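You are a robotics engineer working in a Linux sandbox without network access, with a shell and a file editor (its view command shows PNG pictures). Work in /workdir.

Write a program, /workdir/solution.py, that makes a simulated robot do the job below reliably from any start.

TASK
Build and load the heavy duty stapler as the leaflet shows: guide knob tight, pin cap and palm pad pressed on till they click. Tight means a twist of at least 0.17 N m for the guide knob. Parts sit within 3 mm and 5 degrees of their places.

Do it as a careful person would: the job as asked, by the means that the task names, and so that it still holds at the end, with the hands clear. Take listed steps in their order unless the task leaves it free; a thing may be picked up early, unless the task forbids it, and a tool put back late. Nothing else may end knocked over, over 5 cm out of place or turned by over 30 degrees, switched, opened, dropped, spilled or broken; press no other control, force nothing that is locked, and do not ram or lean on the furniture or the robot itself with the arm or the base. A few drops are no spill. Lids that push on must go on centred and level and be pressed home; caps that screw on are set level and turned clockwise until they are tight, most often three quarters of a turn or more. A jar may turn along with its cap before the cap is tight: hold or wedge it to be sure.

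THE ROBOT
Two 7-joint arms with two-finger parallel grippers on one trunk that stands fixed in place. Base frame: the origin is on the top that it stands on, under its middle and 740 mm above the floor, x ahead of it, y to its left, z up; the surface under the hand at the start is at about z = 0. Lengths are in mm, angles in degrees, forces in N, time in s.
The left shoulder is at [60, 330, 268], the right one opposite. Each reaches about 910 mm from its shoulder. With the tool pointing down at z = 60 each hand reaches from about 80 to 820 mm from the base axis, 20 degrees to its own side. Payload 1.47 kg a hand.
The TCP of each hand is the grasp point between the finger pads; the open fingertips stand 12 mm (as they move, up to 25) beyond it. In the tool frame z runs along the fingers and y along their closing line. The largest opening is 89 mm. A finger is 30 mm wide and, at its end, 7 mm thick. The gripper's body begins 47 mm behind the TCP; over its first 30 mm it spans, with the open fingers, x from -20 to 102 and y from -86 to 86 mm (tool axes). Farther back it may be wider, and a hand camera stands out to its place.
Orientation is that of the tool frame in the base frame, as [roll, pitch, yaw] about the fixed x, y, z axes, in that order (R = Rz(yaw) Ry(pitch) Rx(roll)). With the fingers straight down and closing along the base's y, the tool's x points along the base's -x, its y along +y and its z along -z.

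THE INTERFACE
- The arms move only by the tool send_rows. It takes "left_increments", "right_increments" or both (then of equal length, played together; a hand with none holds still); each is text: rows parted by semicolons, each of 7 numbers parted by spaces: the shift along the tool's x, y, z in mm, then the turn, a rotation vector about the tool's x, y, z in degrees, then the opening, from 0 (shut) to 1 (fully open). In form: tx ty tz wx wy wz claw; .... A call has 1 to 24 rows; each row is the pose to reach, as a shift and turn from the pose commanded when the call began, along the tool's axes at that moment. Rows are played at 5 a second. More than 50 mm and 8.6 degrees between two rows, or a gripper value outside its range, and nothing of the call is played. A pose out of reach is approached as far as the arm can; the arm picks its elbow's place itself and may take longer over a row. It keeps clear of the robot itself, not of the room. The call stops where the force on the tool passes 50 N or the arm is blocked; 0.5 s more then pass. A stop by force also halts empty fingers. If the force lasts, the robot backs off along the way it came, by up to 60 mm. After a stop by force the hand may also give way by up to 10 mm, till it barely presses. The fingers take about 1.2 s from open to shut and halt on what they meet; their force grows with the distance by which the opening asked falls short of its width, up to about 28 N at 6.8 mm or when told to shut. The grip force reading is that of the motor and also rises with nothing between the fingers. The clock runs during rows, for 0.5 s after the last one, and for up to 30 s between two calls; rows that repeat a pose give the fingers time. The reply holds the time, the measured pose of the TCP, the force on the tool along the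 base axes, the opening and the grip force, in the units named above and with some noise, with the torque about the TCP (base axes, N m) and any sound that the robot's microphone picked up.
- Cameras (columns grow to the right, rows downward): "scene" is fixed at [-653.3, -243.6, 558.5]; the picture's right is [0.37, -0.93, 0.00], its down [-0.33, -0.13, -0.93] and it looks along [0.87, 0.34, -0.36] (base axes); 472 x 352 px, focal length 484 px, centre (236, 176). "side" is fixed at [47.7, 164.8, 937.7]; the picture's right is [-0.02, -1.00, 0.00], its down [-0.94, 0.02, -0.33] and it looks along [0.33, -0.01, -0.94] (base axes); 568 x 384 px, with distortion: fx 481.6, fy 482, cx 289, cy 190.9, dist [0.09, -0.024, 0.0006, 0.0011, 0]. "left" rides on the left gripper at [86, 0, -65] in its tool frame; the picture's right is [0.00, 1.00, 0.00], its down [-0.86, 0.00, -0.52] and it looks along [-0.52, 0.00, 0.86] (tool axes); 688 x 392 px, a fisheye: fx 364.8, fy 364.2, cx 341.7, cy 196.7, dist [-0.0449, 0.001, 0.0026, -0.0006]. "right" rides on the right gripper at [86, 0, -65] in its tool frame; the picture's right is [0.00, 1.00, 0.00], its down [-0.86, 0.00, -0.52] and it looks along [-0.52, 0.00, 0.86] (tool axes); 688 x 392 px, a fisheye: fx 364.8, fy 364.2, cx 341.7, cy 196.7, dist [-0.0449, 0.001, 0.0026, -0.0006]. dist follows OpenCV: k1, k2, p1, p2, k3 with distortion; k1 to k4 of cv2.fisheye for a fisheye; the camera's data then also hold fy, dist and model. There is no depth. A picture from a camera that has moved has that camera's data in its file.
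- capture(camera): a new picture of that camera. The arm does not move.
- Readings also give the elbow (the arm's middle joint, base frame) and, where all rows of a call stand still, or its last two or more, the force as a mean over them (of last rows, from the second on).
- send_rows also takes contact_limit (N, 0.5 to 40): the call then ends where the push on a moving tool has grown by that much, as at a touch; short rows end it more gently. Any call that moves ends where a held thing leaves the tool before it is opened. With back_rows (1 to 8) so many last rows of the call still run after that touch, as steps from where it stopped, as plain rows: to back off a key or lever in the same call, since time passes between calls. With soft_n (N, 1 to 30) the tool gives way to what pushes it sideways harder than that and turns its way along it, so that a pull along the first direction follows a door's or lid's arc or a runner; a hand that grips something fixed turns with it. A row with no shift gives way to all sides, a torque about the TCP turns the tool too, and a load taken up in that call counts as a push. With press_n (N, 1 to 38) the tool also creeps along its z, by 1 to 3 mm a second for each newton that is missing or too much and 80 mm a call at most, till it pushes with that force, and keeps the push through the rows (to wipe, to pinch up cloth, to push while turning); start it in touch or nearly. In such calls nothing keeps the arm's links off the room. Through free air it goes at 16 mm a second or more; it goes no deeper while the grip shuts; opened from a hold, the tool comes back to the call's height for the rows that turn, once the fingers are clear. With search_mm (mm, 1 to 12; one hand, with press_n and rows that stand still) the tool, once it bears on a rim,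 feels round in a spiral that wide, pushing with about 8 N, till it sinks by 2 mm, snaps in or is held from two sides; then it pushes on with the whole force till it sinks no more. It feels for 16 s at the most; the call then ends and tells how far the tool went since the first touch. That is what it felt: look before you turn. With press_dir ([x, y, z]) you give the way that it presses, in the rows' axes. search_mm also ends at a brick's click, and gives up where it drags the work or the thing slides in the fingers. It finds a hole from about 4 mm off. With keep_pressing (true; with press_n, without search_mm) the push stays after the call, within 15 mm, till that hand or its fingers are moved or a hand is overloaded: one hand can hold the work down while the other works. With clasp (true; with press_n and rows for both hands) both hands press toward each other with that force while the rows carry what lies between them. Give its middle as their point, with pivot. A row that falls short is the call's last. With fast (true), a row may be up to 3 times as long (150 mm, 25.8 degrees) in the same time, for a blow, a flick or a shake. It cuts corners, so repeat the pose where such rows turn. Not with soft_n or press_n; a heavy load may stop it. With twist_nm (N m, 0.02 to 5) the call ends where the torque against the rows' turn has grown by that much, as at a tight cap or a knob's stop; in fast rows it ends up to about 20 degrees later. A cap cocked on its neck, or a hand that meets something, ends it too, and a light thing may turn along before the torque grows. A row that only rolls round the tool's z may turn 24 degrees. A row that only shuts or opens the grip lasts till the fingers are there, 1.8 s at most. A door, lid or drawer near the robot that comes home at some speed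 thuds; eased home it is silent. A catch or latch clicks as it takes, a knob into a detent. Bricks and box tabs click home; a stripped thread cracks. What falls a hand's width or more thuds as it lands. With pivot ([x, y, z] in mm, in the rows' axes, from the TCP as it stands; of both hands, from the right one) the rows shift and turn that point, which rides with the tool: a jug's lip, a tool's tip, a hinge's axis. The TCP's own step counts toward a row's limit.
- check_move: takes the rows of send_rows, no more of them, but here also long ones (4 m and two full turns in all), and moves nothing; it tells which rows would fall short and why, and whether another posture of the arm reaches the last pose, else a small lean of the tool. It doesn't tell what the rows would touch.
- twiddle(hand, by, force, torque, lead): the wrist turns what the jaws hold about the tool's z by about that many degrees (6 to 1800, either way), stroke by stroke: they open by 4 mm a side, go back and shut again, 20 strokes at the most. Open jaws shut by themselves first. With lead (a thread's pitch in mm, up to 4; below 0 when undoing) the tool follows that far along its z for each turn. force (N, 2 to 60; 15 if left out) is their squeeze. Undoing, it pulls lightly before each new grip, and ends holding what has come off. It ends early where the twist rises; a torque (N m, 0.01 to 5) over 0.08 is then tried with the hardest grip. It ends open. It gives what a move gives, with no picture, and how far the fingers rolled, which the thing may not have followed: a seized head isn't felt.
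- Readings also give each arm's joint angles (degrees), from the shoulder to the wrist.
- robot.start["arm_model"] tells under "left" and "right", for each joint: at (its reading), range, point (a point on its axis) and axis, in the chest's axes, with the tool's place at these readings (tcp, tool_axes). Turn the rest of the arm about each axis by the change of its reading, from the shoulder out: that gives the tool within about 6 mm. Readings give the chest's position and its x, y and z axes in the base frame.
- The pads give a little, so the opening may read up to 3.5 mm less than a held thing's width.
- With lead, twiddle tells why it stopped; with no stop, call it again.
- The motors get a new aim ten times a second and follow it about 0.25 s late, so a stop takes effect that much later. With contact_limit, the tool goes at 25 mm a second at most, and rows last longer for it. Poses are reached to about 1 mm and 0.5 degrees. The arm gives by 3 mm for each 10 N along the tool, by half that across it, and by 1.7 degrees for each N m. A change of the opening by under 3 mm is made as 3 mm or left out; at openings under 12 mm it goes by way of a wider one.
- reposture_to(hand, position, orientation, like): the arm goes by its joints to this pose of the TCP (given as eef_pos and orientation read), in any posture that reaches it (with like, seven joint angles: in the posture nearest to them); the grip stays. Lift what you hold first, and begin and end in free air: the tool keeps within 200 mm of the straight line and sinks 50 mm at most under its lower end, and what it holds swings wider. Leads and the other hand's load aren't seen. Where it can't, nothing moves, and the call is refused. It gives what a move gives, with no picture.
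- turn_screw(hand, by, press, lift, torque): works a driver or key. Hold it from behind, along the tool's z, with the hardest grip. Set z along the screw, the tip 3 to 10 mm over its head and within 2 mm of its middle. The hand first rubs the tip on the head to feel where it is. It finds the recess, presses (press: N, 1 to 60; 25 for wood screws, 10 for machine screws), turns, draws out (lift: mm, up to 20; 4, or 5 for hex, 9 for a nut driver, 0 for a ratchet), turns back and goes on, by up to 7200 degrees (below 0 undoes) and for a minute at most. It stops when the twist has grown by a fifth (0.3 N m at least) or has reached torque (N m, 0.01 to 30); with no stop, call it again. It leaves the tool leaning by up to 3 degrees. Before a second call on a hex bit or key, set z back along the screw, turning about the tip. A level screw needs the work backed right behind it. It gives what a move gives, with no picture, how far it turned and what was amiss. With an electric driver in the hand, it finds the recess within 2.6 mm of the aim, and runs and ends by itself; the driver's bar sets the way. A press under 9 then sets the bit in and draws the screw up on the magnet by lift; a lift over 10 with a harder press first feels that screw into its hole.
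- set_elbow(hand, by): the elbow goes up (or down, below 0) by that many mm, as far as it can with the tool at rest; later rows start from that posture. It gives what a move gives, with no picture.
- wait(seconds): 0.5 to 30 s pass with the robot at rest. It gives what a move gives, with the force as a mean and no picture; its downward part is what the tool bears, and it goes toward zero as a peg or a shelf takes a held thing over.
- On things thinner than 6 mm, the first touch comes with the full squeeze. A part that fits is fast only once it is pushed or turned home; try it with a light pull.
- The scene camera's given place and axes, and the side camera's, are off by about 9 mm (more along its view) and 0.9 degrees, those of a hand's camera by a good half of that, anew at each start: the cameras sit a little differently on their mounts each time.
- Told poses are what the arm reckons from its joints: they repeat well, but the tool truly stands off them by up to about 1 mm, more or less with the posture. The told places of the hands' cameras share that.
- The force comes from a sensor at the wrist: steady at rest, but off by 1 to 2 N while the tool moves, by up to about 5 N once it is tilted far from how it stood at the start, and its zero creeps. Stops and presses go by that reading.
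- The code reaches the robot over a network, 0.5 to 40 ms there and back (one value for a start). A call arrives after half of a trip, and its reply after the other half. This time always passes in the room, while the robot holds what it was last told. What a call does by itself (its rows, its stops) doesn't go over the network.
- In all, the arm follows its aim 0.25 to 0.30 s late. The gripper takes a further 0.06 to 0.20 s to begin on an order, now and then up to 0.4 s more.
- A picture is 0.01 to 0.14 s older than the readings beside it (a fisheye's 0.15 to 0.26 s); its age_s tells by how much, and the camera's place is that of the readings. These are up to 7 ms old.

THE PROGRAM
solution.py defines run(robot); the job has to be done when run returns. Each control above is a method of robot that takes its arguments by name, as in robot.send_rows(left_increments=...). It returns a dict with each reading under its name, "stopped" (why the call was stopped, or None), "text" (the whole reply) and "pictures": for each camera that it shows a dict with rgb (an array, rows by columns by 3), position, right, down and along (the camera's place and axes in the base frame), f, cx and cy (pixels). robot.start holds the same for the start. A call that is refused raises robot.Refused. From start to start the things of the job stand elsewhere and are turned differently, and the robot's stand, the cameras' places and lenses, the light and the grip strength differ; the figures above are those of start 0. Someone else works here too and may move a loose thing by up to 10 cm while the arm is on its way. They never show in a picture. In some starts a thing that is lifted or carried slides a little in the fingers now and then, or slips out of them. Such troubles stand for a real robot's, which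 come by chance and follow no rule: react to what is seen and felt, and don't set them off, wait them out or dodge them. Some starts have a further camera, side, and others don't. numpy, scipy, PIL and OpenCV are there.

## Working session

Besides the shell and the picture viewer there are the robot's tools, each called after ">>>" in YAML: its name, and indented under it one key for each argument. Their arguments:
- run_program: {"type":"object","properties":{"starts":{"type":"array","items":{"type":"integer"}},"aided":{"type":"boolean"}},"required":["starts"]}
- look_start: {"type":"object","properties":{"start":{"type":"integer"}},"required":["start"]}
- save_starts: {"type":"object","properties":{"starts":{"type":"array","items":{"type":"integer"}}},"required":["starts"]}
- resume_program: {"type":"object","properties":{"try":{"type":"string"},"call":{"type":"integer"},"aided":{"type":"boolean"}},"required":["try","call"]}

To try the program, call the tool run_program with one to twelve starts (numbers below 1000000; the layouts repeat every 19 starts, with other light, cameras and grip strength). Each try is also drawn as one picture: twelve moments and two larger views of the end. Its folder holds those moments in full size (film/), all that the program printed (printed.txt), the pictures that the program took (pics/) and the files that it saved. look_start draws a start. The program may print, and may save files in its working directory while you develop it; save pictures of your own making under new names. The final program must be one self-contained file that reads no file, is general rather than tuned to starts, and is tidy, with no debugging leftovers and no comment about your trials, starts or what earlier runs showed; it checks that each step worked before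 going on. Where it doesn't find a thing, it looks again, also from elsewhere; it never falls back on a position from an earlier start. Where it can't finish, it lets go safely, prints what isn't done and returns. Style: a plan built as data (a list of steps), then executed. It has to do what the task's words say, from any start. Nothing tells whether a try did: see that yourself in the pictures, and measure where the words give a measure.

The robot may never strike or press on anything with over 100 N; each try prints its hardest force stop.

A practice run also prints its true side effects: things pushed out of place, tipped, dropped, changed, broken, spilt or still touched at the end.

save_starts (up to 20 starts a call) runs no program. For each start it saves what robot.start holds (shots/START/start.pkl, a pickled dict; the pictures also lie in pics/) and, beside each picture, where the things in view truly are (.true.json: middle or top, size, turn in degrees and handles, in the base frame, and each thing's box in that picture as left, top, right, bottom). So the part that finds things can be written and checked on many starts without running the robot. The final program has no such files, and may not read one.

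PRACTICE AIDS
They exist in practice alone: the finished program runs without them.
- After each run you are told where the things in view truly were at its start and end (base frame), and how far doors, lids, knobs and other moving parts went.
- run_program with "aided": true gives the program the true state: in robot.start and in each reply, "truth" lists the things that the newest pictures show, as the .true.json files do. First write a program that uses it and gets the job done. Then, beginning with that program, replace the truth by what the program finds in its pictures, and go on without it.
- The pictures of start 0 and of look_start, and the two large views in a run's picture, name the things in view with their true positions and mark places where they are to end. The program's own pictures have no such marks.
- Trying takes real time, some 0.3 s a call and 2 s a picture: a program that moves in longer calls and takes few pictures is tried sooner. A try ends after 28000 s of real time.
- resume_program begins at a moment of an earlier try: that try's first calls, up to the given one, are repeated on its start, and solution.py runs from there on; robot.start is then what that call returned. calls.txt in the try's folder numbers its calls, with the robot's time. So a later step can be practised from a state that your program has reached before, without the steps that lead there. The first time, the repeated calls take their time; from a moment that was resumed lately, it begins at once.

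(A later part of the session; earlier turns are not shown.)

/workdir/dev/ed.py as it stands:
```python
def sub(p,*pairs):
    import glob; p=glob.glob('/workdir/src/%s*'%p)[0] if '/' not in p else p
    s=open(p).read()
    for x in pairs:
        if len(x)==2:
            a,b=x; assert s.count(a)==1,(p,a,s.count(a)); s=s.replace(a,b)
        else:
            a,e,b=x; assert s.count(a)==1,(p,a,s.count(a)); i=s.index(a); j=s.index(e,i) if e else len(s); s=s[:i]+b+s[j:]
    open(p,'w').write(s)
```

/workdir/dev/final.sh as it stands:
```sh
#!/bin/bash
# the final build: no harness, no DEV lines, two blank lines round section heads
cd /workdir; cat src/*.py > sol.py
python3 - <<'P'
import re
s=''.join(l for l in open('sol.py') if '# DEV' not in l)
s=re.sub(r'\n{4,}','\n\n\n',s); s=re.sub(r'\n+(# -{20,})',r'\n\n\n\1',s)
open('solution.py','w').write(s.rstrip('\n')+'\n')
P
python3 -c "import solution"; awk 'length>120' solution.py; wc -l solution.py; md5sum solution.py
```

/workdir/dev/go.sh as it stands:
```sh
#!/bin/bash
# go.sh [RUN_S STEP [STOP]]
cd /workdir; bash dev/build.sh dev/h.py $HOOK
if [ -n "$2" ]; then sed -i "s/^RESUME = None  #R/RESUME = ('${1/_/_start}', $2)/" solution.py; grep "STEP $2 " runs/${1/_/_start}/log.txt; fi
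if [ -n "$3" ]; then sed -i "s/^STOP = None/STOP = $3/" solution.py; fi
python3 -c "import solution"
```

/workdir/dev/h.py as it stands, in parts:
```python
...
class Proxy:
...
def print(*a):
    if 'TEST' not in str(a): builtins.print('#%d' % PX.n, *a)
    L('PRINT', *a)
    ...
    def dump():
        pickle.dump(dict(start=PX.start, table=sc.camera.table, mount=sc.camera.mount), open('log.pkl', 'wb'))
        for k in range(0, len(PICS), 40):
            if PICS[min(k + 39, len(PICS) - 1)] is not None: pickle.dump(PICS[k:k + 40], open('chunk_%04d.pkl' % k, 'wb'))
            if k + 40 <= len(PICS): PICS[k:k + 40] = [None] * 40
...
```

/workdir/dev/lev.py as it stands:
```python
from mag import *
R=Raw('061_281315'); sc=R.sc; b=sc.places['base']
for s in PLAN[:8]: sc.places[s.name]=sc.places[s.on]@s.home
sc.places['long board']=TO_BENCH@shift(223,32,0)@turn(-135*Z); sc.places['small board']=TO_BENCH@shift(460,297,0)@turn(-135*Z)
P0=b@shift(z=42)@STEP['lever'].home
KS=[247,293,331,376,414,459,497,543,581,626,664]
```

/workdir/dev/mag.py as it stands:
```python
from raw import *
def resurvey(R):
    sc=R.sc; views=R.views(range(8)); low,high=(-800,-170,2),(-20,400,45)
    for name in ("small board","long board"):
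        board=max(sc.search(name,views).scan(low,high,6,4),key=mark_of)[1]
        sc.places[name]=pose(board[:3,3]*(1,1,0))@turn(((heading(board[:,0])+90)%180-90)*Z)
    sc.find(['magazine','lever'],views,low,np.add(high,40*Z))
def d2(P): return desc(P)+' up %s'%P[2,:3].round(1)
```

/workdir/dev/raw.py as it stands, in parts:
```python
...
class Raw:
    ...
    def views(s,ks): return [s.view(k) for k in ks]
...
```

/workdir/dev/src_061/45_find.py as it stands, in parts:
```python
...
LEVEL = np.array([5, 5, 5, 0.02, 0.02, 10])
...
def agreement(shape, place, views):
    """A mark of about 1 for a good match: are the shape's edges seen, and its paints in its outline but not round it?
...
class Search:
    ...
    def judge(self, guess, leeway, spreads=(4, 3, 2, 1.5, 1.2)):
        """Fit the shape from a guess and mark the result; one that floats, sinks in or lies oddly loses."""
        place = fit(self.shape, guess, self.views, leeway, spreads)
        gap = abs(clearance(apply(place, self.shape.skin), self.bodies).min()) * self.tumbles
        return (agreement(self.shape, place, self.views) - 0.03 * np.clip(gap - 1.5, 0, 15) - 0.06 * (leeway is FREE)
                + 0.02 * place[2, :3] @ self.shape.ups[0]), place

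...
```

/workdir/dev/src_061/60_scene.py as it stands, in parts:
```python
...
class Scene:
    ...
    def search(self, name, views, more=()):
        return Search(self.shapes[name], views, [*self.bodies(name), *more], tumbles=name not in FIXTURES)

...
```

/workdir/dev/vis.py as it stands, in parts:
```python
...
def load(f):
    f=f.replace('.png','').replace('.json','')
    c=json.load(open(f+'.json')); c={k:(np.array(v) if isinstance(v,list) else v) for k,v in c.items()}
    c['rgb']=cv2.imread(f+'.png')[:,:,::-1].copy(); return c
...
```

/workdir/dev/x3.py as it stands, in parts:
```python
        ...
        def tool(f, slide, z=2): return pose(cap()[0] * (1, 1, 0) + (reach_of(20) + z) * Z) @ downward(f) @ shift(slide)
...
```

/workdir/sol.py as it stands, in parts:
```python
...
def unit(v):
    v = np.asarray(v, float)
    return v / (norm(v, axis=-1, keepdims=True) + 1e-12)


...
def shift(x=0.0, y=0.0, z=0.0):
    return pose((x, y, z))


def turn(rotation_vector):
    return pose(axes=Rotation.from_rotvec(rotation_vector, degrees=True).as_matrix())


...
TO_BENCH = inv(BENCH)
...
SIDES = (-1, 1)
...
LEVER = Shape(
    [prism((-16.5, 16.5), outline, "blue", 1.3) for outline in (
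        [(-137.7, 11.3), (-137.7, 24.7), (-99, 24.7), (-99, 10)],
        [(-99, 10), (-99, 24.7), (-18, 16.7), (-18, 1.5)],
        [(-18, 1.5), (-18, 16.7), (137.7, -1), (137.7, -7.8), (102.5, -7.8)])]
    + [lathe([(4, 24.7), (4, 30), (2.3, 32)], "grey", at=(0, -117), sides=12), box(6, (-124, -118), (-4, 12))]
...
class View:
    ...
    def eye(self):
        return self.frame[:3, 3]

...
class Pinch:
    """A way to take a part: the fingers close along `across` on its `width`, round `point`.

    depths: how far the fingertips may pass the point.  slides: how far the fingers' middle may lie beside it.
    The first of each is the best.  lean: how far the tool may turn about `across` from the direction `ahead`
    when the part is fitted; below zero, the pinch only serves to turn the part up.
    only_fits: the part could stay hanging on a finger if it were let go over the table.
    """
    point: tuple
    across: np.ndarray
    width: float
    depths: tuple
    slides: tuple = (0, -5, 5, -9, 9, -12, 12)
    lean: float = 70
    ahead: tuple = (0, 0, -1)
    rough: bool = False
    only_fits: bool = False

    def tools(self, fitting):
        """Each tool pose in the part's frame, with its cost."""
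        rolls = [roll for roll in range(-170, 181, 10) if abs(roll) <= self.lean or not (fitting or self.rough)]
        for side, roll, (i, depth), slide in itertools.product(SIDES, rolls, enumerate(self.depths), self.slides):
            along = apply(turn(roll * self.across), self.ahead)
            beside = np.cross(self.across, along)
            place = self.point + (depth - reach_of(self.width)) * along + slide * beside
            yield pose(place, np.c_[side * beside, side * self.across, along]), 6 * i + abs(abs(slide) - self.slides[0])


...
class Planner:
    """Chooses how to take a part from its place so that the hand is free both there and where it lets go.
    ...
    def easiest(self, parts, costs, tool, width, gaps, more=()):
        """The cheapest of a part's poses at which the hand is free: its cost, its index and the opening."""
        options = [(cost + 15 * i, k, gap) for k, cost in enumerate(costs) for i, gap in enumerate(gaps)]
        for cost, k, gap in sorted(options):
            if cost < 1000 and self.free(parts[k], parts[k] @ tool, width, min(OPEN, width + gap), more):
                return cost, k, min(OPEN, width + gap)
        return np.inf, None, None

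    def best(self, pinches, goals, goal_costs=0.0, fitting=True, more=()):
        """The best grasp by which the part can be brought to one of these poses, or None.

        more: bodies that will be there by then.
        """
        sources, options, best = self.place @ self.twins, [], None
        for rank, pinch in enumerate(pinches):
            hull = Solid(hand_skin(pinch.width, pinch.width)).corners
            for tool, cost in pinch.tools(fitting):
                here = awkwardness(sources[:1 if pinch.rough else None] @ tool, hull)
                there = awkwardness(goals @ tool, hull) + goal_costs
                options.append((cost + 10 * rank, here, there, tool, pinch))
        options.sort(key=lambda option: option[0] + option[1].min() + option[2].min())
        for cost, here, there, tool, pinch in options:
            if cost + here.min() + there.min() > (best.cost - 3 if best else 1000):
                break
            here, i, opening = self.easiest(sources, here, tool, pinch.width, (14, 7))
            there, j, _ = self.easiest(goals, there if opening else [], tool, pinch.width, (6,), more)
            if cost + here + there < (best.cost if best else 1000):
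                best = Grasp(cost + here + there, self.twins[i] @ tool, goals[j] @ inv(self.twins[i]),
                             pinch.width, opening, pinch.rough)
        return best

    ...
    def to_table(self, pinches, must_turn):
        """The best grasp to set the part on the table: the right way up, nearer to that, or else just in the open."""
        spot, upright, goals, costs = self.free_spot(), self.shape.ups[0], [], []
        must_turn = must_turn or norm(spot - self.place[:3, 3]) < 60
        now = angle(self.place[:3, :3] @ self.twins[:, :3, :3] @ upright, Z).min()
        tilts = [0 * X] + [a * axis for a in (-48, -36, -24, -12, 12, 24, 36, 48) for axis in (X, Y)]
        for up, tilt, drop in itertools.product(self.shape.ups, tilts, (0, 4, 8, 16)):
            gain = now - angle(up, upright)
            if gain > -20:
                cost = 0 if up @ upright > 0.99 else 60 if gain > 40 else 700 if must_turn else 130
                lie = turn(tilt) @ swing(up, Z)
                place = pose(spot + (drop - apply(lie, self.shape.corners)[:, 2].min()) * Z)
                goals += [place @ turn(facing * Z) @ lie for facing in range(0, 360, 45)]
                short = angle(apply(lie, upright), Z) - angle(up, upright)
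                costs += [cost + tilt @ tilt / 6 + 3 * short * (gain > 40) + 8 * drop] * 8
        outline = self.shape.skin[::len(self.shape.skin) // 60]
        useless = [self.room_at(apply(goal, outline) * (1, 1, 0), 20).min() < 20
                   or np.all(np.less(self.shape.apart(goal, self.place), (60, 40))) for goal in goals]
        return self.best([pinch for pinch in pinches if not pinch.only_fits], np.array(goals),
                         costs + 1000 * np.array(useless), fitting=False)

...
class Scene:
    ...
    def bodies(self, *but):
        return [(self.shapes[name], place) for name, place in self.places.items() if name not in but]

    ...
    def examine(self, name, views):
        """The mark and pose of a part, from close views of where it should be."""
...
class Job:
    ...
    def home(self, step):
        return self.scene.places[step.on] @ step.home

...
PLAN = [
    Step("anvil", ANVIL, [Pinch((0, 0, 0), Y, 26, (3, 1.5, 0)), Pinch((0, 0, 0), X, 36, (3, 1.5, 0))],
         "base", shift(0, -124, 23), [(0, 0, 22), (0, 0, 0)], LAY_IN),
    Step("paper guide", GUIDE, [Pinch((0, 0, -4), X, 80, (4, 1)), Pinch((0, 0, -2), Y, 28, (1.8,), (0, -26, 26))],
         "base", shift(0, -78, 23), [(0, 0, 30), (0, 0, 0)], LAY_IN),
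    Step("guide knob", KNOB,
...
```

```bash
cd /workdir && f=$(ls -d runs/056_* | head -1); awk '$1>=820 && $1<=832' $f/mycalls.txt | cut -c1-150; echo; awk '$1>=1470 && $1<=1500' runs/050_start464764/mycalls.txt | cut -c1-170; grep -A12 "^#1469" runs/050_start464764/log.txt | cut -c1-150; echo;  awk '$1>=1578 && $1<=1597' runs/043_start3156/mycalls.txt | cut -c1-170; grep " base " runs/043_start3156/log.txt | tail -1;  grep " base " runs/050_start464764/log.txt | tail -1; diff dev/src_049/90_plan.py src/90_plan.py | head -30
```

```text
820 t1192 repost {'hand': 'left'} [-94.8 133.  160.4] f[ 0.6 -1.2 -1.2] t[18.  6. -5.] w46.8 j[ 70 -14   4 143   1  51  28]   
821 t1192 wait {'seconds': 0.5} [-94.8 132.8 160.1] f[ 0.6 -1.4 -1.1] t[21.  6. -5.] w46.8 j[ 70 -14   4 143   1  50  28]   
822 t1194 send_r  [-94.8 133.1 106.3] f[ 0.6 -1.2 -1.2] t[22.  6. -5.] w46.8 j[ 70  -7   5 147   1  40  28]   
823 t1195 wait {'seconds': 0.5} [-94.8 133.2 106.4] f[ 0.6 -1.4 -0.9] t[22.  5. -6.] w46.8 j[ 70  -7   5 147   1  40  28]   
825 t1198 send_r {'contact_limit': 5} [-94.7 132.7  71.2] f[ 0.5 -1.5 -1.1] t[21.  3. -6.] w46.8 j[ 69  -2   5 149   0  33  29]   
826 t1199 send_r  [-94.8 132.7  71.2] f[ 0.4 -1.5 -0.9] t[41. 10.  0.] w32.8 j[ 69  -2   5 149   0  33  29]   
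827 t1201 send_r {'contact_limit': 9} [-94.8 132.7  91.2] f[ 0.6 -1.6 -4. ] t[25.  4. -6.] w32.8 j[ 69  -5   5 148   1  37  29]   
828 t1206 send_r  [-287.5  145.1  153.4] f[ 0.6 -1.3 -4.2] t[24.  3. -5.] w32.8 j[ 58 -21 -15 150  -6  50  -1]   
829 t1206 wait {'seconds': 0.5} [-287.4  145.2  153.6] f[ 0.5 -1.5 -4. ] t[25.  4. -4.] w32.8 j[ 58 -21 -15 150  -6  50  -1]   
831 t1209 send_r  [-286.7  145.9  155.8] f[ 0.4 -1.5 -3.9] t[24.  4. -6.] w32.8 j[ 58 -20 -15 149  -7  52  -1]   
832 t1210 wait {'seconds': 0.6} [-286.7  145.9  155.8] f[ 0.4 -1.5 -4. ] t[22.  2. -6.] w32.8 j[ 58 -20 -15 149  -7  52  -1]   

1470 t2292 send_r  [-710.1  -54.2   90.1] f[-1.7 -1.1  0.2] t[ 17. -27.  -1.] w28.8 j[-30   9   2 130   0  40  17]   
1471 t2295 send_r  [-627.1 -115.8   76.9] f[-1.7 -1.3 -0.1] t[ 14. -28.   2.] w28.8 j[-33   1  -1 142   4  46  14]   
1472 t2296 wait {'seconds': 0.5} [-627.1 -115.8   76.8] f[-1.9 -1.1 -0.1] t[ 16. -27.   2.] w28.8 j[-33   1  -1 142   4  46  14]   
1474 t2298 send_r {'contact_limit': 5} [-627.1 -115.9   40.8] f[-1.6 -0.9  0.1] t[ 13. -23.   1.] w28.8 j[-33   6  -1 143   5  40  13]   
1475 t2300 send_r  [-627.1 -116.    40.8] f[-1.5 -1.   0.2] t[ 12. -22.  -9.] w15.1 j[-33   6  -1 143   5  40  13]   
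1476 t2302 send_r {'contact_limit': 9} [-626.9 -115.8   60.6] f[-1.7 -1.4 -2.9] t[ 21. -31.   0.] w15.1 j[-33   3  -1 143   4  44  14]   
1477 t2307 send_r  [-476.4   62.5  128.2] f[-2.  -2.1 -3.4] t[ 20. -20.  22.] w15.1 j[-22  15   6 125  30  88  76]   
1478 t2312 send_r  [-364.3  164.6  137.1] f[-2.  -2.4 -5.2] t[  4. -20.  36.] w15.1 j[-12  37  10 115  48 104 121]   
1479 t2312 wait {'seconds': 0.5} [-364.3  164.6  137.2] f[-2.  -2.5 -4.7] t[  4. -19.  34.] w15.1 j[-12  37  10 115  48 104 121]   
1481 t2316 send_r  [-366.1  163.4  137.2] f[-2.  -2.6 -5. ] t[  4. -21.  32.] w15.1 j[-12  35  10 118  50 103 120]   
1482 t2317 wait {'seconds': 0.6} [-366.1  163.4  137.2] f[-2.  -2.6 -5. ] t[  6. -24.  32.] w15.1 j[-12  35  10 118  50 103 120]   
1483 t2319 send_r {'contact_limit': 4} [-365.8  163.6  120.7] f[-2.7 -2.5 -3.5] t[ 21. -28.  35.] w15.1 j[-12  38  10 117  50 102 119]  stopped in row 9 (left hand): the 
1484 t2320 wait {'seconds': 0.5} [-365.8  163.6  120.6] f[-2.6 -2.7 -3.4] t[ 19. -28.  30.] w15.1 j[-12  38  10 117  49 102 119]   
1486 t2323 send_r  [-366.4  163.7  123.6] f[-2.3 -2.7 -5. ] t[  6. -25.  33.] w15.1 j[-12  37  10 117  50 102 119]   
1487 t2324 send_r {'contact_limit': 4} [-366.5  161.9  123.7] f[-2.2 -2.8 -5. ] t[  6. -28.  34.] w15.1 j[-12  37  10 117  49 102 119]   
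1488 t2326 send_r {'contact_limit': 4} [-366.5  162.1  121. ] f[-2.2 -2.6 -5.2] t[  7. -28.  33.] w15.1 j[-12  37   9 117  49 102 119]  stopped in row 4 (left hand): the 
1489 t2327 wait {'seconds': 0.5} [-366.5  162.1  121.1] f[-2.2 -2.7 -5.2] t[  7. -28.  34.] w15.1 j[-12  37   9 117  49 102 119]   
1491 t2330 send_r  [-366.7  162.4  123. ] f[-2.2 -2.8 -5. ] t[  6. -28.  36.] w15.1 j[-12  37  10 117  49 102 119]   
1492 t2331 send_r {'contact_limit': 4} [-367.7  162.6  123.6] f[-2.2 -2.3 -5. ] t[  6. -27.  27.] w15.1 j[-12  37  10 117  49 102 119]   
1493 t2332 send_r {'contact_limit': 4} [-367.6  162.4  120.6] f[-2.5 -2.3 -4. ] t[ 14. -23.  32.] w15.1 j[-12  38  10 116  49 102 119]  stopped in row 4 (left hand): the 
1494 t2333 wait {'seconds': 0.5} [-367.6  162.4  120.6] f[-2.4 -2.4 -3.8] t[ 12. -22.  34.] w15.1 j[-12  38  10 116  49 102 119]   
1496 t2336 send_r  [-367.9  162.7  123.6] f[-2.  -2.5 -4.6] t[  4. -21.  32.] w15.1 j[-12  37  10 117  49 102 119]   
1497 t2337 send_r {'contact_limit': 4} [-367.8  164.2  123.6] f[-2.1 -2.6 -4.7] t[  6. -23.  34.] w15.1 j[-12  38  10 117  50 102 119]   
1498 t2339 send_r {'contact_limit': 4} [-367.8  164.   120.2] f[-1.9 -2.5 -4.6] t[ 12. -28.  35.] w15.1 j[-12  38   9 116  49 102 119]  stopped in row 4 (left hand): the 
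1499 t2340 wait {'seconds': 0.5} [-367.8  164.   120.2] f[-2.1 -2.5 -4.6] t[  8. -25.  35.] w15.1 j[-12  38   9 116  49 102 119]   
#1469 t2276 p227 examine lever 0.82 [49. 66.  0.] [-640.  -109.9   16.5] err[-0.  -0.3 -0.5] tilt 90/90 
#1469 t2276 p227 grasp c149 w14/28 f185 l-10>f275 l89
#1480 t2312 p229 load slid 1.5 err[ 1.2  0.2 -0.8] tilt 0/0 w15.1
#1485 t2320 p230 load slid 0.7 err[ 2.3  0.9 -0.6] tilt 0/0 w15.1
#1490 t2327 p231 load slid 0.1 err[ 1.5  0.8 -1.2] tilt 0/0 w15.1
#1495 t2333 p232 load slid 0.0 err[ 1.7  0.8 -0.8] tilt 0/1 w15.1
#1500 t2340 p233 load slid 0.0 err[ 1.6  1.3 -1.1] tilt 0/1 w15.1
#1505 t2346 p234 load slid 0.1 err[ 1.9  0.8 -0.8] tilt 0/1 w15.1
#1510 t2353 p235 load slid 0.1 err[ 2.5  0.9 -1. ] tilt 0/0 w15.1
#1515 t2359 p236 load slid 0.0 err[ 1.5  0.6 -1.1] tilt 0/1 w15.1
#1520 t2366 p237 load slid 0.0 err[ 1.3  0.5 -0.9] tilt 0/1 w15.1
#1525 t2372 p238 load slid 0.0 err[ 1.2  0.8 -1.2] tilt 0/1 w15.1
#1530 t2379 p239 load slid 0.0 err[ 1.5  0.4 -0.5] tilt 1/1 w15.1
#1535 t2385 p240 load slid 0.0 err[ 1.4  0.7 -0.4] tilt 0/1 w15.1

1578 t2369 send_r  [-239.6  133.1  140. ] f[-0.  -0.2 -0.8] t[ 0.  3. -1.] w28.4 j[ 49 -21   2 154   1  47  95]   
1579 t2371 repost {'hand': 'left'} [-227.8  164.6  140.4] f[-0.1  0.1 -0.9] t[-1.  4. -2.] w28.4 j[ 54 -14  -2 147   0  47   6]   
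1580 t2372 wait {'seconds': 0.5} [-228.   164.5  140.3] f[-0.1  0.1 -0.9] t[-3.  3. -1.] w28.4 j[ 54 -14  -2 147   0  47   6]   
1581 t2374 send_r  [-228.   164.4   88.2] f[ 0.3  0.2 -1. ] t[ 4. 10. -2.] w28.4 j[ 54  -7  -1 151   0  36   5]   
1582 t2375 wait {'seconds': 0.5} [-228.   164.4   88.1] f[ 0.2 -0.2 -0.9] t[ 4.  6. -1.] w28.4 j[ 54  -7  -1 151   0  36   5]   
1584 t2377 send_r {'contact_limit': 5} [-228.3  164.8   53.1] f[-0.   0.2 -1.1] t[-3.  6. -1.] w28.4 j[ 54  -1  -1 152   0  29   6]   
1585 t2379 send_r  [-228.3  164.8   53.2] f[ 0.1  0.2 -1.1] t[-1.  7. -2.] w15.1 j[ 54  -1  -1 152   0  29   6]   
1586 t2381 send_r {'contact_limit': 9} [-228.4  164.9   73.4] f[ 0.1  0.2 -3.8] t[ 3.  4. -2.] w15.1 j[ 53  -4  -1 151  -1  33   7]   
1587 t2386 send_r  [-319.1  148.6  164. ] f[ 0.3 -0.3 -4.2] t[ 7. -7.  1.] w15.1 j[ 23  24 -19 121  49 108 -54]   
1588 t2388 send_r  [-356.2  163.2  136. ] f[-0.1  0.3 -4.3] t[ 8. -3. -7.] w15.1 j[ 15  38 -18 115  57 116 -68]   
1589 t2389 wait {'seconds': 0.5} [-356.2  163.3  136.1] f[ 0.   0.3 -4. ] t[ 8. -1. -7.] w15.1 j[ 15  38 -18 115  57 116 -68]   
1591 t2392 wait {'seconds': 0.6} [-356.2  163.3  136.1] f[ 0.1  0.3 -4. ] t[ 8. -4. -6.] w15.1 j[ 15  38 -18 115  57 116 -68]   
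1592 t2395 send_r {'contact_limit': 4} [-356.1  162.4  105.3] f[ 0.3  0.2 -3.8] t[ 8.  1. -5.] w15.1 j[ 14  43 -17 113  57 114 -70]   
1593 t2398 send_r {'contact_limit': 4} [-356.2  162.8   94.6] f[-0.  -0.3 -3.9] t[ 8. -2.  2.] w15.1 j[ 15  45 -18 112  58 114 -71]  stopped in row 9 (left hand): the for
1594 t2399 send_r  [-356.2  162.8   94.7] f[-0.1  0.1 -1.6] t[  1. -13.  -6.] w20.8 j[ 15  45 -18 112  58 114 -71]   
1595 t2400 send_r  [-395.9  155.2   94.6] f[ 0.1  0.5 -1.1] t[  2. -13. -10.] w20.8 j[ 11  48 -18 106  55 118 -71]   
1596 t2403 send_r  [-395.8  155.4  239.8] f[ 0.   0.2 -0.7] t[  2. -15.  -5.] w20.8 j[ 12  28 -22 111  56 126 -58]   
1597 t2406 repost {'hand': 'left'} [-326.5  162.4  239.4] f[ 0.4 -0.1 -1.3] t[ 1.  8. -2.] w20.8 j[ 35 -22   2 137   1  66  81]   
#2183 t3275 p347 base -326.14 150.57 -0.11 yaw 4.73 err[-0.2 -0.  -0.1] tilt 0/0
#2959 t4595 p518 base -340.75 153.21 0.16 yaw -4.49 err[0.1 0.5 0.2] tilt 0/0
5c5,6
< STRIP_PINCHES = [Pinch((0, 0, 5), X, 13, (3.5,)), Pinch((0, 0, 0), Y, 45, (4, 1, -2, -4))]
---
> STRIP_PINCHES = [Pinch((0, 0, 5), X, 13, (3.5,)), Pinch((0, 0, 0), Y, 45, (4, 1, -2, -4)),
>                  Pinch((0, 17, 5), X, 13, (3.5,), lean=-1)]
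24c25
<          key=(0, 118, 4)),
---
>          key=(0, 118, 4), nose=Pinch((0, -100, -3.5), X, 22, (3,))),
31,32c32,33
<          + [Pinch((0, y, 7.2 - 0.1 * y), unit((0, 0.1, 1)), width, (4, 0, -4), (0,), lean=20, ahead=side * X)
<             for y, width in ((17, 14.5), (-55, 15)) for side in SIDES]
---
>          + [Pinch((0, y, 7.2 - 0.1 * y), unit((0, 0.1, 1)), width, (4, 0, -4), (0,), lean=20, ahead=side * X,
>                   only_fits=True) for y, width in ((17, 14.5), (-55, 15)) for side in SIDES]
44c45,46
<          "lever", shift(0, -117, 32.5), [(0, 0, 24), (0, 0, 2)], [Job.review, *LAY_IN, Job.press_home], loose=0),
---
>          "lever", shift(0, -117, 32.5), [(0, 0, 24), (0, 0, 2)], [Job.review, *LAY_IN, Job.press_home], loose=0,
>          nose=Pinch((0, 0, -2.5), X, 38, (3,))),
```

```bash
cd /workdir/dev && diff src_049/45_find.py ../src/45_find.py | tail -22; python3 - <<'E'
from ed import *
sub('50',("""    only_fits: the part could stay hanging on a finger if it were let go over the table.
""","""    underhand: a finger ends under the part, with little room to spare; over the table, the part could hang on it.
"""),("    only_fits: bool = False","    underhand: bool = False"),
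("""            there, j, _ = self.easiest(goals, there if opening else [], tool, pinch.width, (6,), more)
""","""            spare = 2 if pinch.underhand else 6
            there, j, _ = self.easiest(goals, there if opening else [], tool, pinch.width, (spare,), more)
"""),("if not pinch.only_fits]","if not pinch.underhand]"))
sub('90',("only_fits=True) for y, width in ((17, 14.5), (-55, 15)) for side in SIDES]","underhand=True) for y, width in ((0, 15), (17, 14.5)) for side in SIDES]"))
E
cd .. && cat src/*.py > sol.py && head -3 dev/lay.txt | cut -c1-200 && dev/py <<'E'
from lev import *
st=STEP['lever']
bases=[(352,133,-131),(331,127,-138),(355,145,-138),(363,147,-133),(336,128,-132),(337,124,-130),(340,146,-128),(307,98,-140),(304,153,-133),(333,136,-131),(290,110,-140),(280,70,-135)]
for x,y,a in bases:
    sc.places['base']=b=TO_BENCH@shift(x,y)@turn(a*Z)
    for s in PLAN[:8]: sc.places[s.name]=sc.places[s.on]@s.home
    o=[]
    for s in SIDES:
        P=shift(-640,-110,16.5)@turn(90*Z)@turn(90*s*Y)
        g=Planner(sc.hand.arm,LEVER,P,sc.bodies('lever','long board'),[]).best(st.pinches,(b@st.home)[None])
        o.append(g and 'c%d w%.1f %s'%(g.cost,g.width,g.tool[:3,3].round()))
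    print(b[:2,3].round(),o,flush=True)
E
```

```text
105a106
>         flips += [shift(z=z) @ turn(90 * s * Y) @ shift(z=-z) for z in (0, waist.mean()) for s in SIDES]
202c203
<     One view tells little of a small part's swing, so that needs strong signs.
---
>     One view tells little of a swing, so that needs strong signs unless a long part's weight can bring it about.
208c209
<     sightings, doubt = [], 0.01 if shape.long else 0.35
---
>     sightings, doubt = [], 0.01 if shape.long and abs(across[2]) < 0.5 else 0.35
== start 0 [410.1, 482.5, 340.6] [-180.0, 0.0, -180.0] [390.4, 35.3, 353.6] [180.0, 0.0, -180.0] [0.0, 0.1, 267.9] {'scene': (352, 472, 3), 'right': (392, 688, 3), 'left': (392, 688, 3), 'side': (384,
  anvil                [396.0, 464.0, 5.0] [36.0, 26.0, 10.0] -57.0 0 [0.0, 10.0] | rel [-279. -184.] 74.0 
  copper staple strip  [505.0, 416.0, 16.0] [13.0, 45.0, 20.0] -33.0 15 [0.0, 31.0] | rel [-314.  -70.] 98.0 
[-343.  155.] ['c143 w15.0 [27. 10.  6.]', 'c153 w14.5 [-21.  13.   6.]']
[-324.  144.] ['c143 w15.0 [27. 10.  6.]', 'c154 w14.5 [-21.  13.   6.]']
[-354.  148.] ['c143 w15.0 [27. 10.  6.]', 'c154 w14.5 [-21.  13.   6.]']
[-361.  153.] ['c143 w15.0 [27. 10.  6.]', 'c153 w14.5 [-21.  13.   6.]']
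[-328.  147.] ['c143 w15.0 [27. 10.  6.]', 'c153 w14.5 [-21.  13.   6.]']
[-326.  151.] ['c143 w15.0 [27. 10.  6.]', 'c153 w14.5 [-21.  13.   6.]']
[-344.  137.] ['c143 w15.0 [27. 10.  6.]', 'c153 w14.5 [-21.  13.   6.]']
[-286.  148.] ['c143 w15.0 [27. 10.  6.]', 'c154 w14.5 [-21.  13.   6.]']
[-323.  107.] ['c143 w15.0 [27. 10.  6.]', 'c153 w14.5 [-21.  13.   6.]']
[-332.  139.] ['c143 w15.0 [27. 10.  6.]', 'c153 w14.5 [-21.  13.   6.]']
[-283.  127.] ['c143 w15.0 [27. 10.  6.]', 'c154 w14.5 [-21.  13.   6.]']
[-247.  148.] ['c143 w15.0 [27. 10.  6.]', 'c154 w14.5 [-21.  13.   6.]']
```

```bash
cd /workdir/dev && python3 - <<'E'
from ed import *
sub('90',("Pinch((0, y, 7.2 - 0.1 * y), unit((0, 0.1, 1)), width,","Pinch((0, y, 7.4 - 0.1 * y), unit((0, 0.1, 1)), 14.5,"),("for y, width in ((0, 15), (17, 14.5)) for side","for y in (0, 17) for side"))
E
cd .. && cat src/*.py > sol.py && dev/py <<'E'
from lev import *
st=STEP['lever']; keep=dict(sc.places)
bases=[(352,133,-131),(331,127,-138),(307,98,-140),(280,70,-135)]
for x,y,a in bases:
  for dz,dx in((0,0),(.6,1),(-.5,-1)):
    sc.places['base']=b=TO_BENCH@shift(x,y)@turn(a*Z)
    for s in PLAN[:8]: sc.places[s.name]=sc.places[s.on]@s.home@(shift(dx,0,dz) if s.name=='magazine' else np.eye(4))
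    o=[]
    for s in SIDES:
        P=shift(-640,-110,16.5)@turn(90*Z)@turn(90*s*Y)
        g=Planner(sc.hand.arm,LEVER,P,sc.bodies('lever','long board'),[]).best(st.pinches,(b@st.home)[None])
        o.append(g and 'c%d w%.1f %s'%(g.cost,g.width,g.tool[:3,3].round()))
    print(b[:2,3].round(),dz,o,flush=True)
# state for resuming
sc.places=keep; sc.places['lever']=shift(-639,-110,16.5)@turn(90*Z)@turn(90*Y)
m,P=sc.examine('lever',R.views(range(240,246))); print(m,d2(P)); sc.places['lever']=P
sc.places['hinge pin']=TO_BENCH@shift(383,333,24)@turn(-45*Z)@turn(90*X); sc.places['pin cap']=TO_BENCH@shift(448,239,16); sc.places['palm pad']=TO_BENCH@shift(386,263,16)
s0=pickle.load(open('/workdir/runs/050_start117472/log.pkl','rb'))['start']; s0=dict(s0); s0['pictures']={'left':R.J[0]|dict(rgb=R.rgb(0))}
pickle.dump(dict(start=s0,n=1516,scene=(sc.places,[s.name for s in PLAN[:8]],2,sc.camera.mount,sc.camera.table)),open(R.d+'/state_8.pkl','wb'))
E
bash dev/go.sh 061_281315 8 9; grep -n "^RESUME\|^STOP" solution.py
```

```text
[-343.  155.] 0 ['c136 w14.5 [29.  0.  7.]', 'c147 w14.5 [-29.   0.   7.]']
[-343.  155.] 0.6 ['c144 w14.5 [21. 13.  6.]', 'c153 w14.5 [-21.  13.   6.]']
[-343.  155.] -0.5 ['c130 w14.5 [25.  0.  7.]', 'c147 w14.5 [-29.   0.   7.]']
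[-324.  144.] 0 ['c136 w14.5 [29.  0.  7.]', 'c147 w14.5 [-29.   0.   7.]']
[-324.  144.] 0.6 ['c150 w14.5 [25. 17.  6.]', 'c154 w14.5 [-21.  13.   6.]']
[-324.  144.] -0.5 ['c130 w14.5 [25.  0.  7.]', 'c147 w14.5 [-29.   0.   7.]']
[-286.  148.] 0 ['c137 w14.5 [23.  8.  7.]', 'c147 w14.5 [-29.   0.   7.]']
[-286.  148.] 0.6 ['c151 w14.5 [25. 17.  6.]', 'c154 w14.5 [-21.  13.   6.]']
[-286.  148.] -0.5 ['c133 w14.5 [25.  4.  7.]', 'c147 w14.5 [-29.   0.   7.]']
[-247.  148.] 0 ['c136 w14.5 [29.  0.  7.]', 'c147 w14.5 [-29.   0.   7.]']
[-247.  148.] 0.6 ['c150 w14.5 [25. 17.  6.]', 'c154 w14.5 [-21.  13.   6.]']
[-247.  148.] -0.5 ['c130 w14.5 [25.  0.  7.]', 'c147 w14.5 [-29.   0.   7.]']
0.3697925452009174 [-643.32  -94.41   16.71] yaw -121.11 tilt 90.00 up [-1. -0.  0.]
1996:RESUME = ('061_start281315', 8)
1997:STOP = 9
grep: runs/061_start281315/log.txt: No such file or directory
```

>>> save_starts:
  starts: [281315]

```text
shots/281315: start.pkl, pics/000_scene.true.json, pics/000_right.true.json, pics/000_left.true.json, pics/000_side.true.json
```

```bash
cd /workdir && dev/py <<'E'
from lev import *
V=R.views(range(240,246))
sc.places['lever']=shift(-639,-110,16.5)@turn(-90*Z)@turn(-90*Y)
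s=sc.search('lever',V)
for dy in (-15,0,15):
    m,P=s.judge(shift(y=dy)@sc.places['lever'],LEVEL,(9,7,5,4,3,2,1.5,1.2)); print(m,d2(P),agreement.last)
m,P=sc.examine('lever',V); print(m,d2(P),P.round(2))
st=pickle.load(open(R.d+'/state_8.pkl','rb')); st['start']=pickle.load(open('/workdir/shots/281315/start.pkl','rb')); st['scene'][0]['lever']=P
pickle.dump(st,open(R.d+'/state_8.pkl','wb'))
E
```

```text
-0.11605830618584881 [-639.09 -123.09   16.19] yaw -20.58 tilt 90.00 up [ 1. -0.  0.] [ 0.14 -0.06  0.32]
0.8082902680920907 [-639.45 -109.78   16.66] yaw -14.95 tilt 90.00 up [ 1. -0.  0.] [0.49 0.63 0.  ]
-0.21876986545812319 [-639.55  -94.93   16.64] yaw -17.65 tilt 90.00 up [ 1. -0.  0.] [ 0.09 -0.09  0.39]
0.808872827171601 [-639.43 -109.78   16.65] yaw -15.59 tilt 90.00 up [ 1. -0.  0.] [[   0.      1.     -0.   -639.43]
 [  -0.      0.      1.   -109.78]
 [   1.     -0.      0.     16.65]
 [   0.      0.      0.      1.  ]]
```

>>> resume_program:
  try: "061_start281315"
  call: 1516
  aided: true

```text
start 281315: the program ran to its end; ended at 2547 s after 140 calls; force stops 0; side effects: none; picture: runs/063_start281315/film.png
truly, at the start (base frame, mm): stapler base middle [331.0, 127.0, 42.0], turned -138.0 degrees; anvil middle [511.0, 464.0, 5.0], turned -98.0 degrees; paper guide middle [590.0, 289.0, 20.0], turned -10.0 degrees; return spring middle [537.0, 239.0, 26.0], turned -167.0 degrees; staple magazine middle [243.0, 51.0, 30.0], turned -135.0 degrees; copper staple strip middle [562.0, 368.0, 6.0], turned -147.0 degrees; copper staple strip middle [480.0, 391.0, 18.0], turned -65.0 degrees; sprung pusher middle [457.0, 176.0, 18.0], turned 165.0 degrees; stapler lever middle [196.0, 9.0, 48.0], turned -135.0 degrees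; hinge pin middle [383.0, 333.0, 24.0], turned -45.0 degrees; guide knob middle [495.0, 341.0, 20.0], turned 111.0 degrees; pin cap middle [448.0, 239.0, 16.0], turned -108.0 degrees; palm pad middle [386.0, 263.0, 16.0], turned -135.0 degrees; stapler leaflet middle [505.0, -81.0, 133.0], turned -139.0 degrees; long parts board middle [223.0, 32.0, 13.0], turned -135.0 degrees; small parts board middle [460.0, 297.0, 13.0], turned -135.0 degrees
truly, at the end (base frame, mm): stapler base middle [332.0, 127.0, 42.0], turned -138.0 degrees; anvil middle [249.0, 219.0, 23.0], turned -138.0 degrees; paper guide middle [280.0, 185.0, 23.0], turned -138.0 degrees; return spring middle [297.0, 164.0, 36.0], turned 146.0 degrees; staple magazine middle [332.0, 126.0, 64.0], turned -137.0 degrees; copper staple strip middle [265.0, 199.0, 67.0], turned 42.0 degrees; copper staple strip middle [295.0, 165.0, 67.0], turned -137.0 degrees; sprung pusher middle [336.0, 122.0, 67.0], turned -137.0 degrees; stapler lever middle [330.0, 130.0, 89.0], turned -138.0 degrees; hinge pin middle [383.0, 333.0, 24.0], turned -45.0 degrees; guide knob middle [279.0, 185.0, 35.0], turned 89.0 degrees; pin cap middle [448.0, 239.0, 16.0], turned -108.0 degrees; palm pad middle [386.0, 263.0, 16.0], turned -135.0 degrees; small parts board middle [460.0, 297.0, 13.0], turned -135.0 degrees; long parts board middle [222.0, 31.0, 13.0], turned -135.0 degrees; stapler leaflet middle [505.0, -81.0, 133.0], turned -139.0 degrees
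#1656 ALL DONE
#1656 t2547 pics 26 real 224 cpu 29
```

```bash
cd /workdir && d=$(ls -d runs/06*_start281315 | tail -1); echo $d; cut -c1-170 $d/log.txt | head -60
```

```text
runs/063_start281315
#1516 t0 p0 STEP 8 lever
#1582 t2413 p12 base -324.63 144.46 0.66 yaw -2.60 err[-0.1 -0.5  0.7] tilt 0/0
#1603 t2444 p18 examine lever 0.80 [48. 64.  0.] [-639.4 -109.4   16.8] err[ 0.6  0.2 -0.2] tilt 90/90 
#1603 t2444 p18 grasp c144 w14/28 f174 l0>f267 l90
#1615 t2479 p20 load slid 0.2 err[ 0.3  0.5 -0.9] tilt 0/1 w15.6
#1617 t2486 p20 advance off [0. 0. 0.] at [0.  0.1 0. ]
#1618 t2488 p20 advance off [0. 0. 0.] at [-0.2  0.6 -0.6]
#1655 t2534 p26 base -324.13 144.82 0.16 yaw -2.54 err[ 0.4 -0.1  0.2] tilt 0/0
#1655 t2534 p26 examine lever 1.09 [61. 87.  0.] [-324.7  142.1   88.5] err[ 0.6  0.6 -0.5] tilt 0/0 HOME [-0.5 -0.2 -0.7] 0.5
#1656 t2547 p26 PRINT ALL DONE
#1656 t2547 p26 PRINT t2547 pics 26 real 224 cpu 29
```

```bash
cd /workdir && bash dev/final.sh && diff dev/solution_061.py solution.py; cp solution.py dev/solution_064.py; rm -rf dev/src_064; cp -r src dev/src_064; ls -d runs/06*; grep -c -E "pickle|RESUME|truth|# DEV" solution.py; tail -12 solution.py
```

```text
1988 solution.py
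f2ad34ae39cc3b96d2080fd2082f6ea4  solution.py
1104c1104
<     only_fits: the part could stay hanging on a finger if it were let go over the table.
---
>     underhand: a finger ends under the part, with little room to spare; over the table, the part could hang on it.
1114c1114
<     only_fits: bool = False
---
>     underhand: bool = False
1206c1206,1207
<             there, j, _ = self.easiest(goals, there if opening else [], tool, pinch.width, (6,), more)
---
>             spare = 2 if pinch.underhand else 6
>             there, j, _ = self.easiest(goals, there if opening else [], tool, pinch.width, (spare,), more)
1249c1250
<         return self.best([pinch for pinch in pinches if not pinch.only_fits], np.array(goals),
---
>         return self.best([pinch for pinch in pinches if not pinch.underhand], np.array(goals),
1960,1961c1961,1962
<          + [Pinch((0, y, 7.2 - 0.1 * y), unit((0, 0.1, 1)), width, (4, 0, -4), (0,), lean=20, ahead=side * X,
<                   only_fits=True) for y, width in ((17, 14.5), (-55, 15)) for side in SIDES]
---
>          + [Pinch((0, y, 7.4 - 0.1 * y), unit((0, 0.1, 1)), 14.5, (4, 0, -4), (0,), lean=20, ahead=side * X,
>                   underhand=True) for y in (0, 17) for side in SIDES]
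runs/060_start616274
runs/061_start228407
runs/061_start233904
runs/061_start281315
runs/061_start302667
runs/061_start333617
runs/061_start374710
runs/061_start407980
runs/061_start411048
runs/061_start475070
runs/061_start627114
runs/061_start798101
runs/063_start281315
0


def run(robot):
    job = Job(robot, PLAN)
    try:
        job.stand_back()
        job.work()
        job.hand.move(raised(job.hand.pose, CLEAR_HEIGHT))
    except Trouble as trouble:
        print(f"A hand cannot get clear: {trouble}")
    left = ", ".join(step.name for step in job.steps_left())
    print(f"Not done: {left}" if left else "The stapler is built and loaded.")
```

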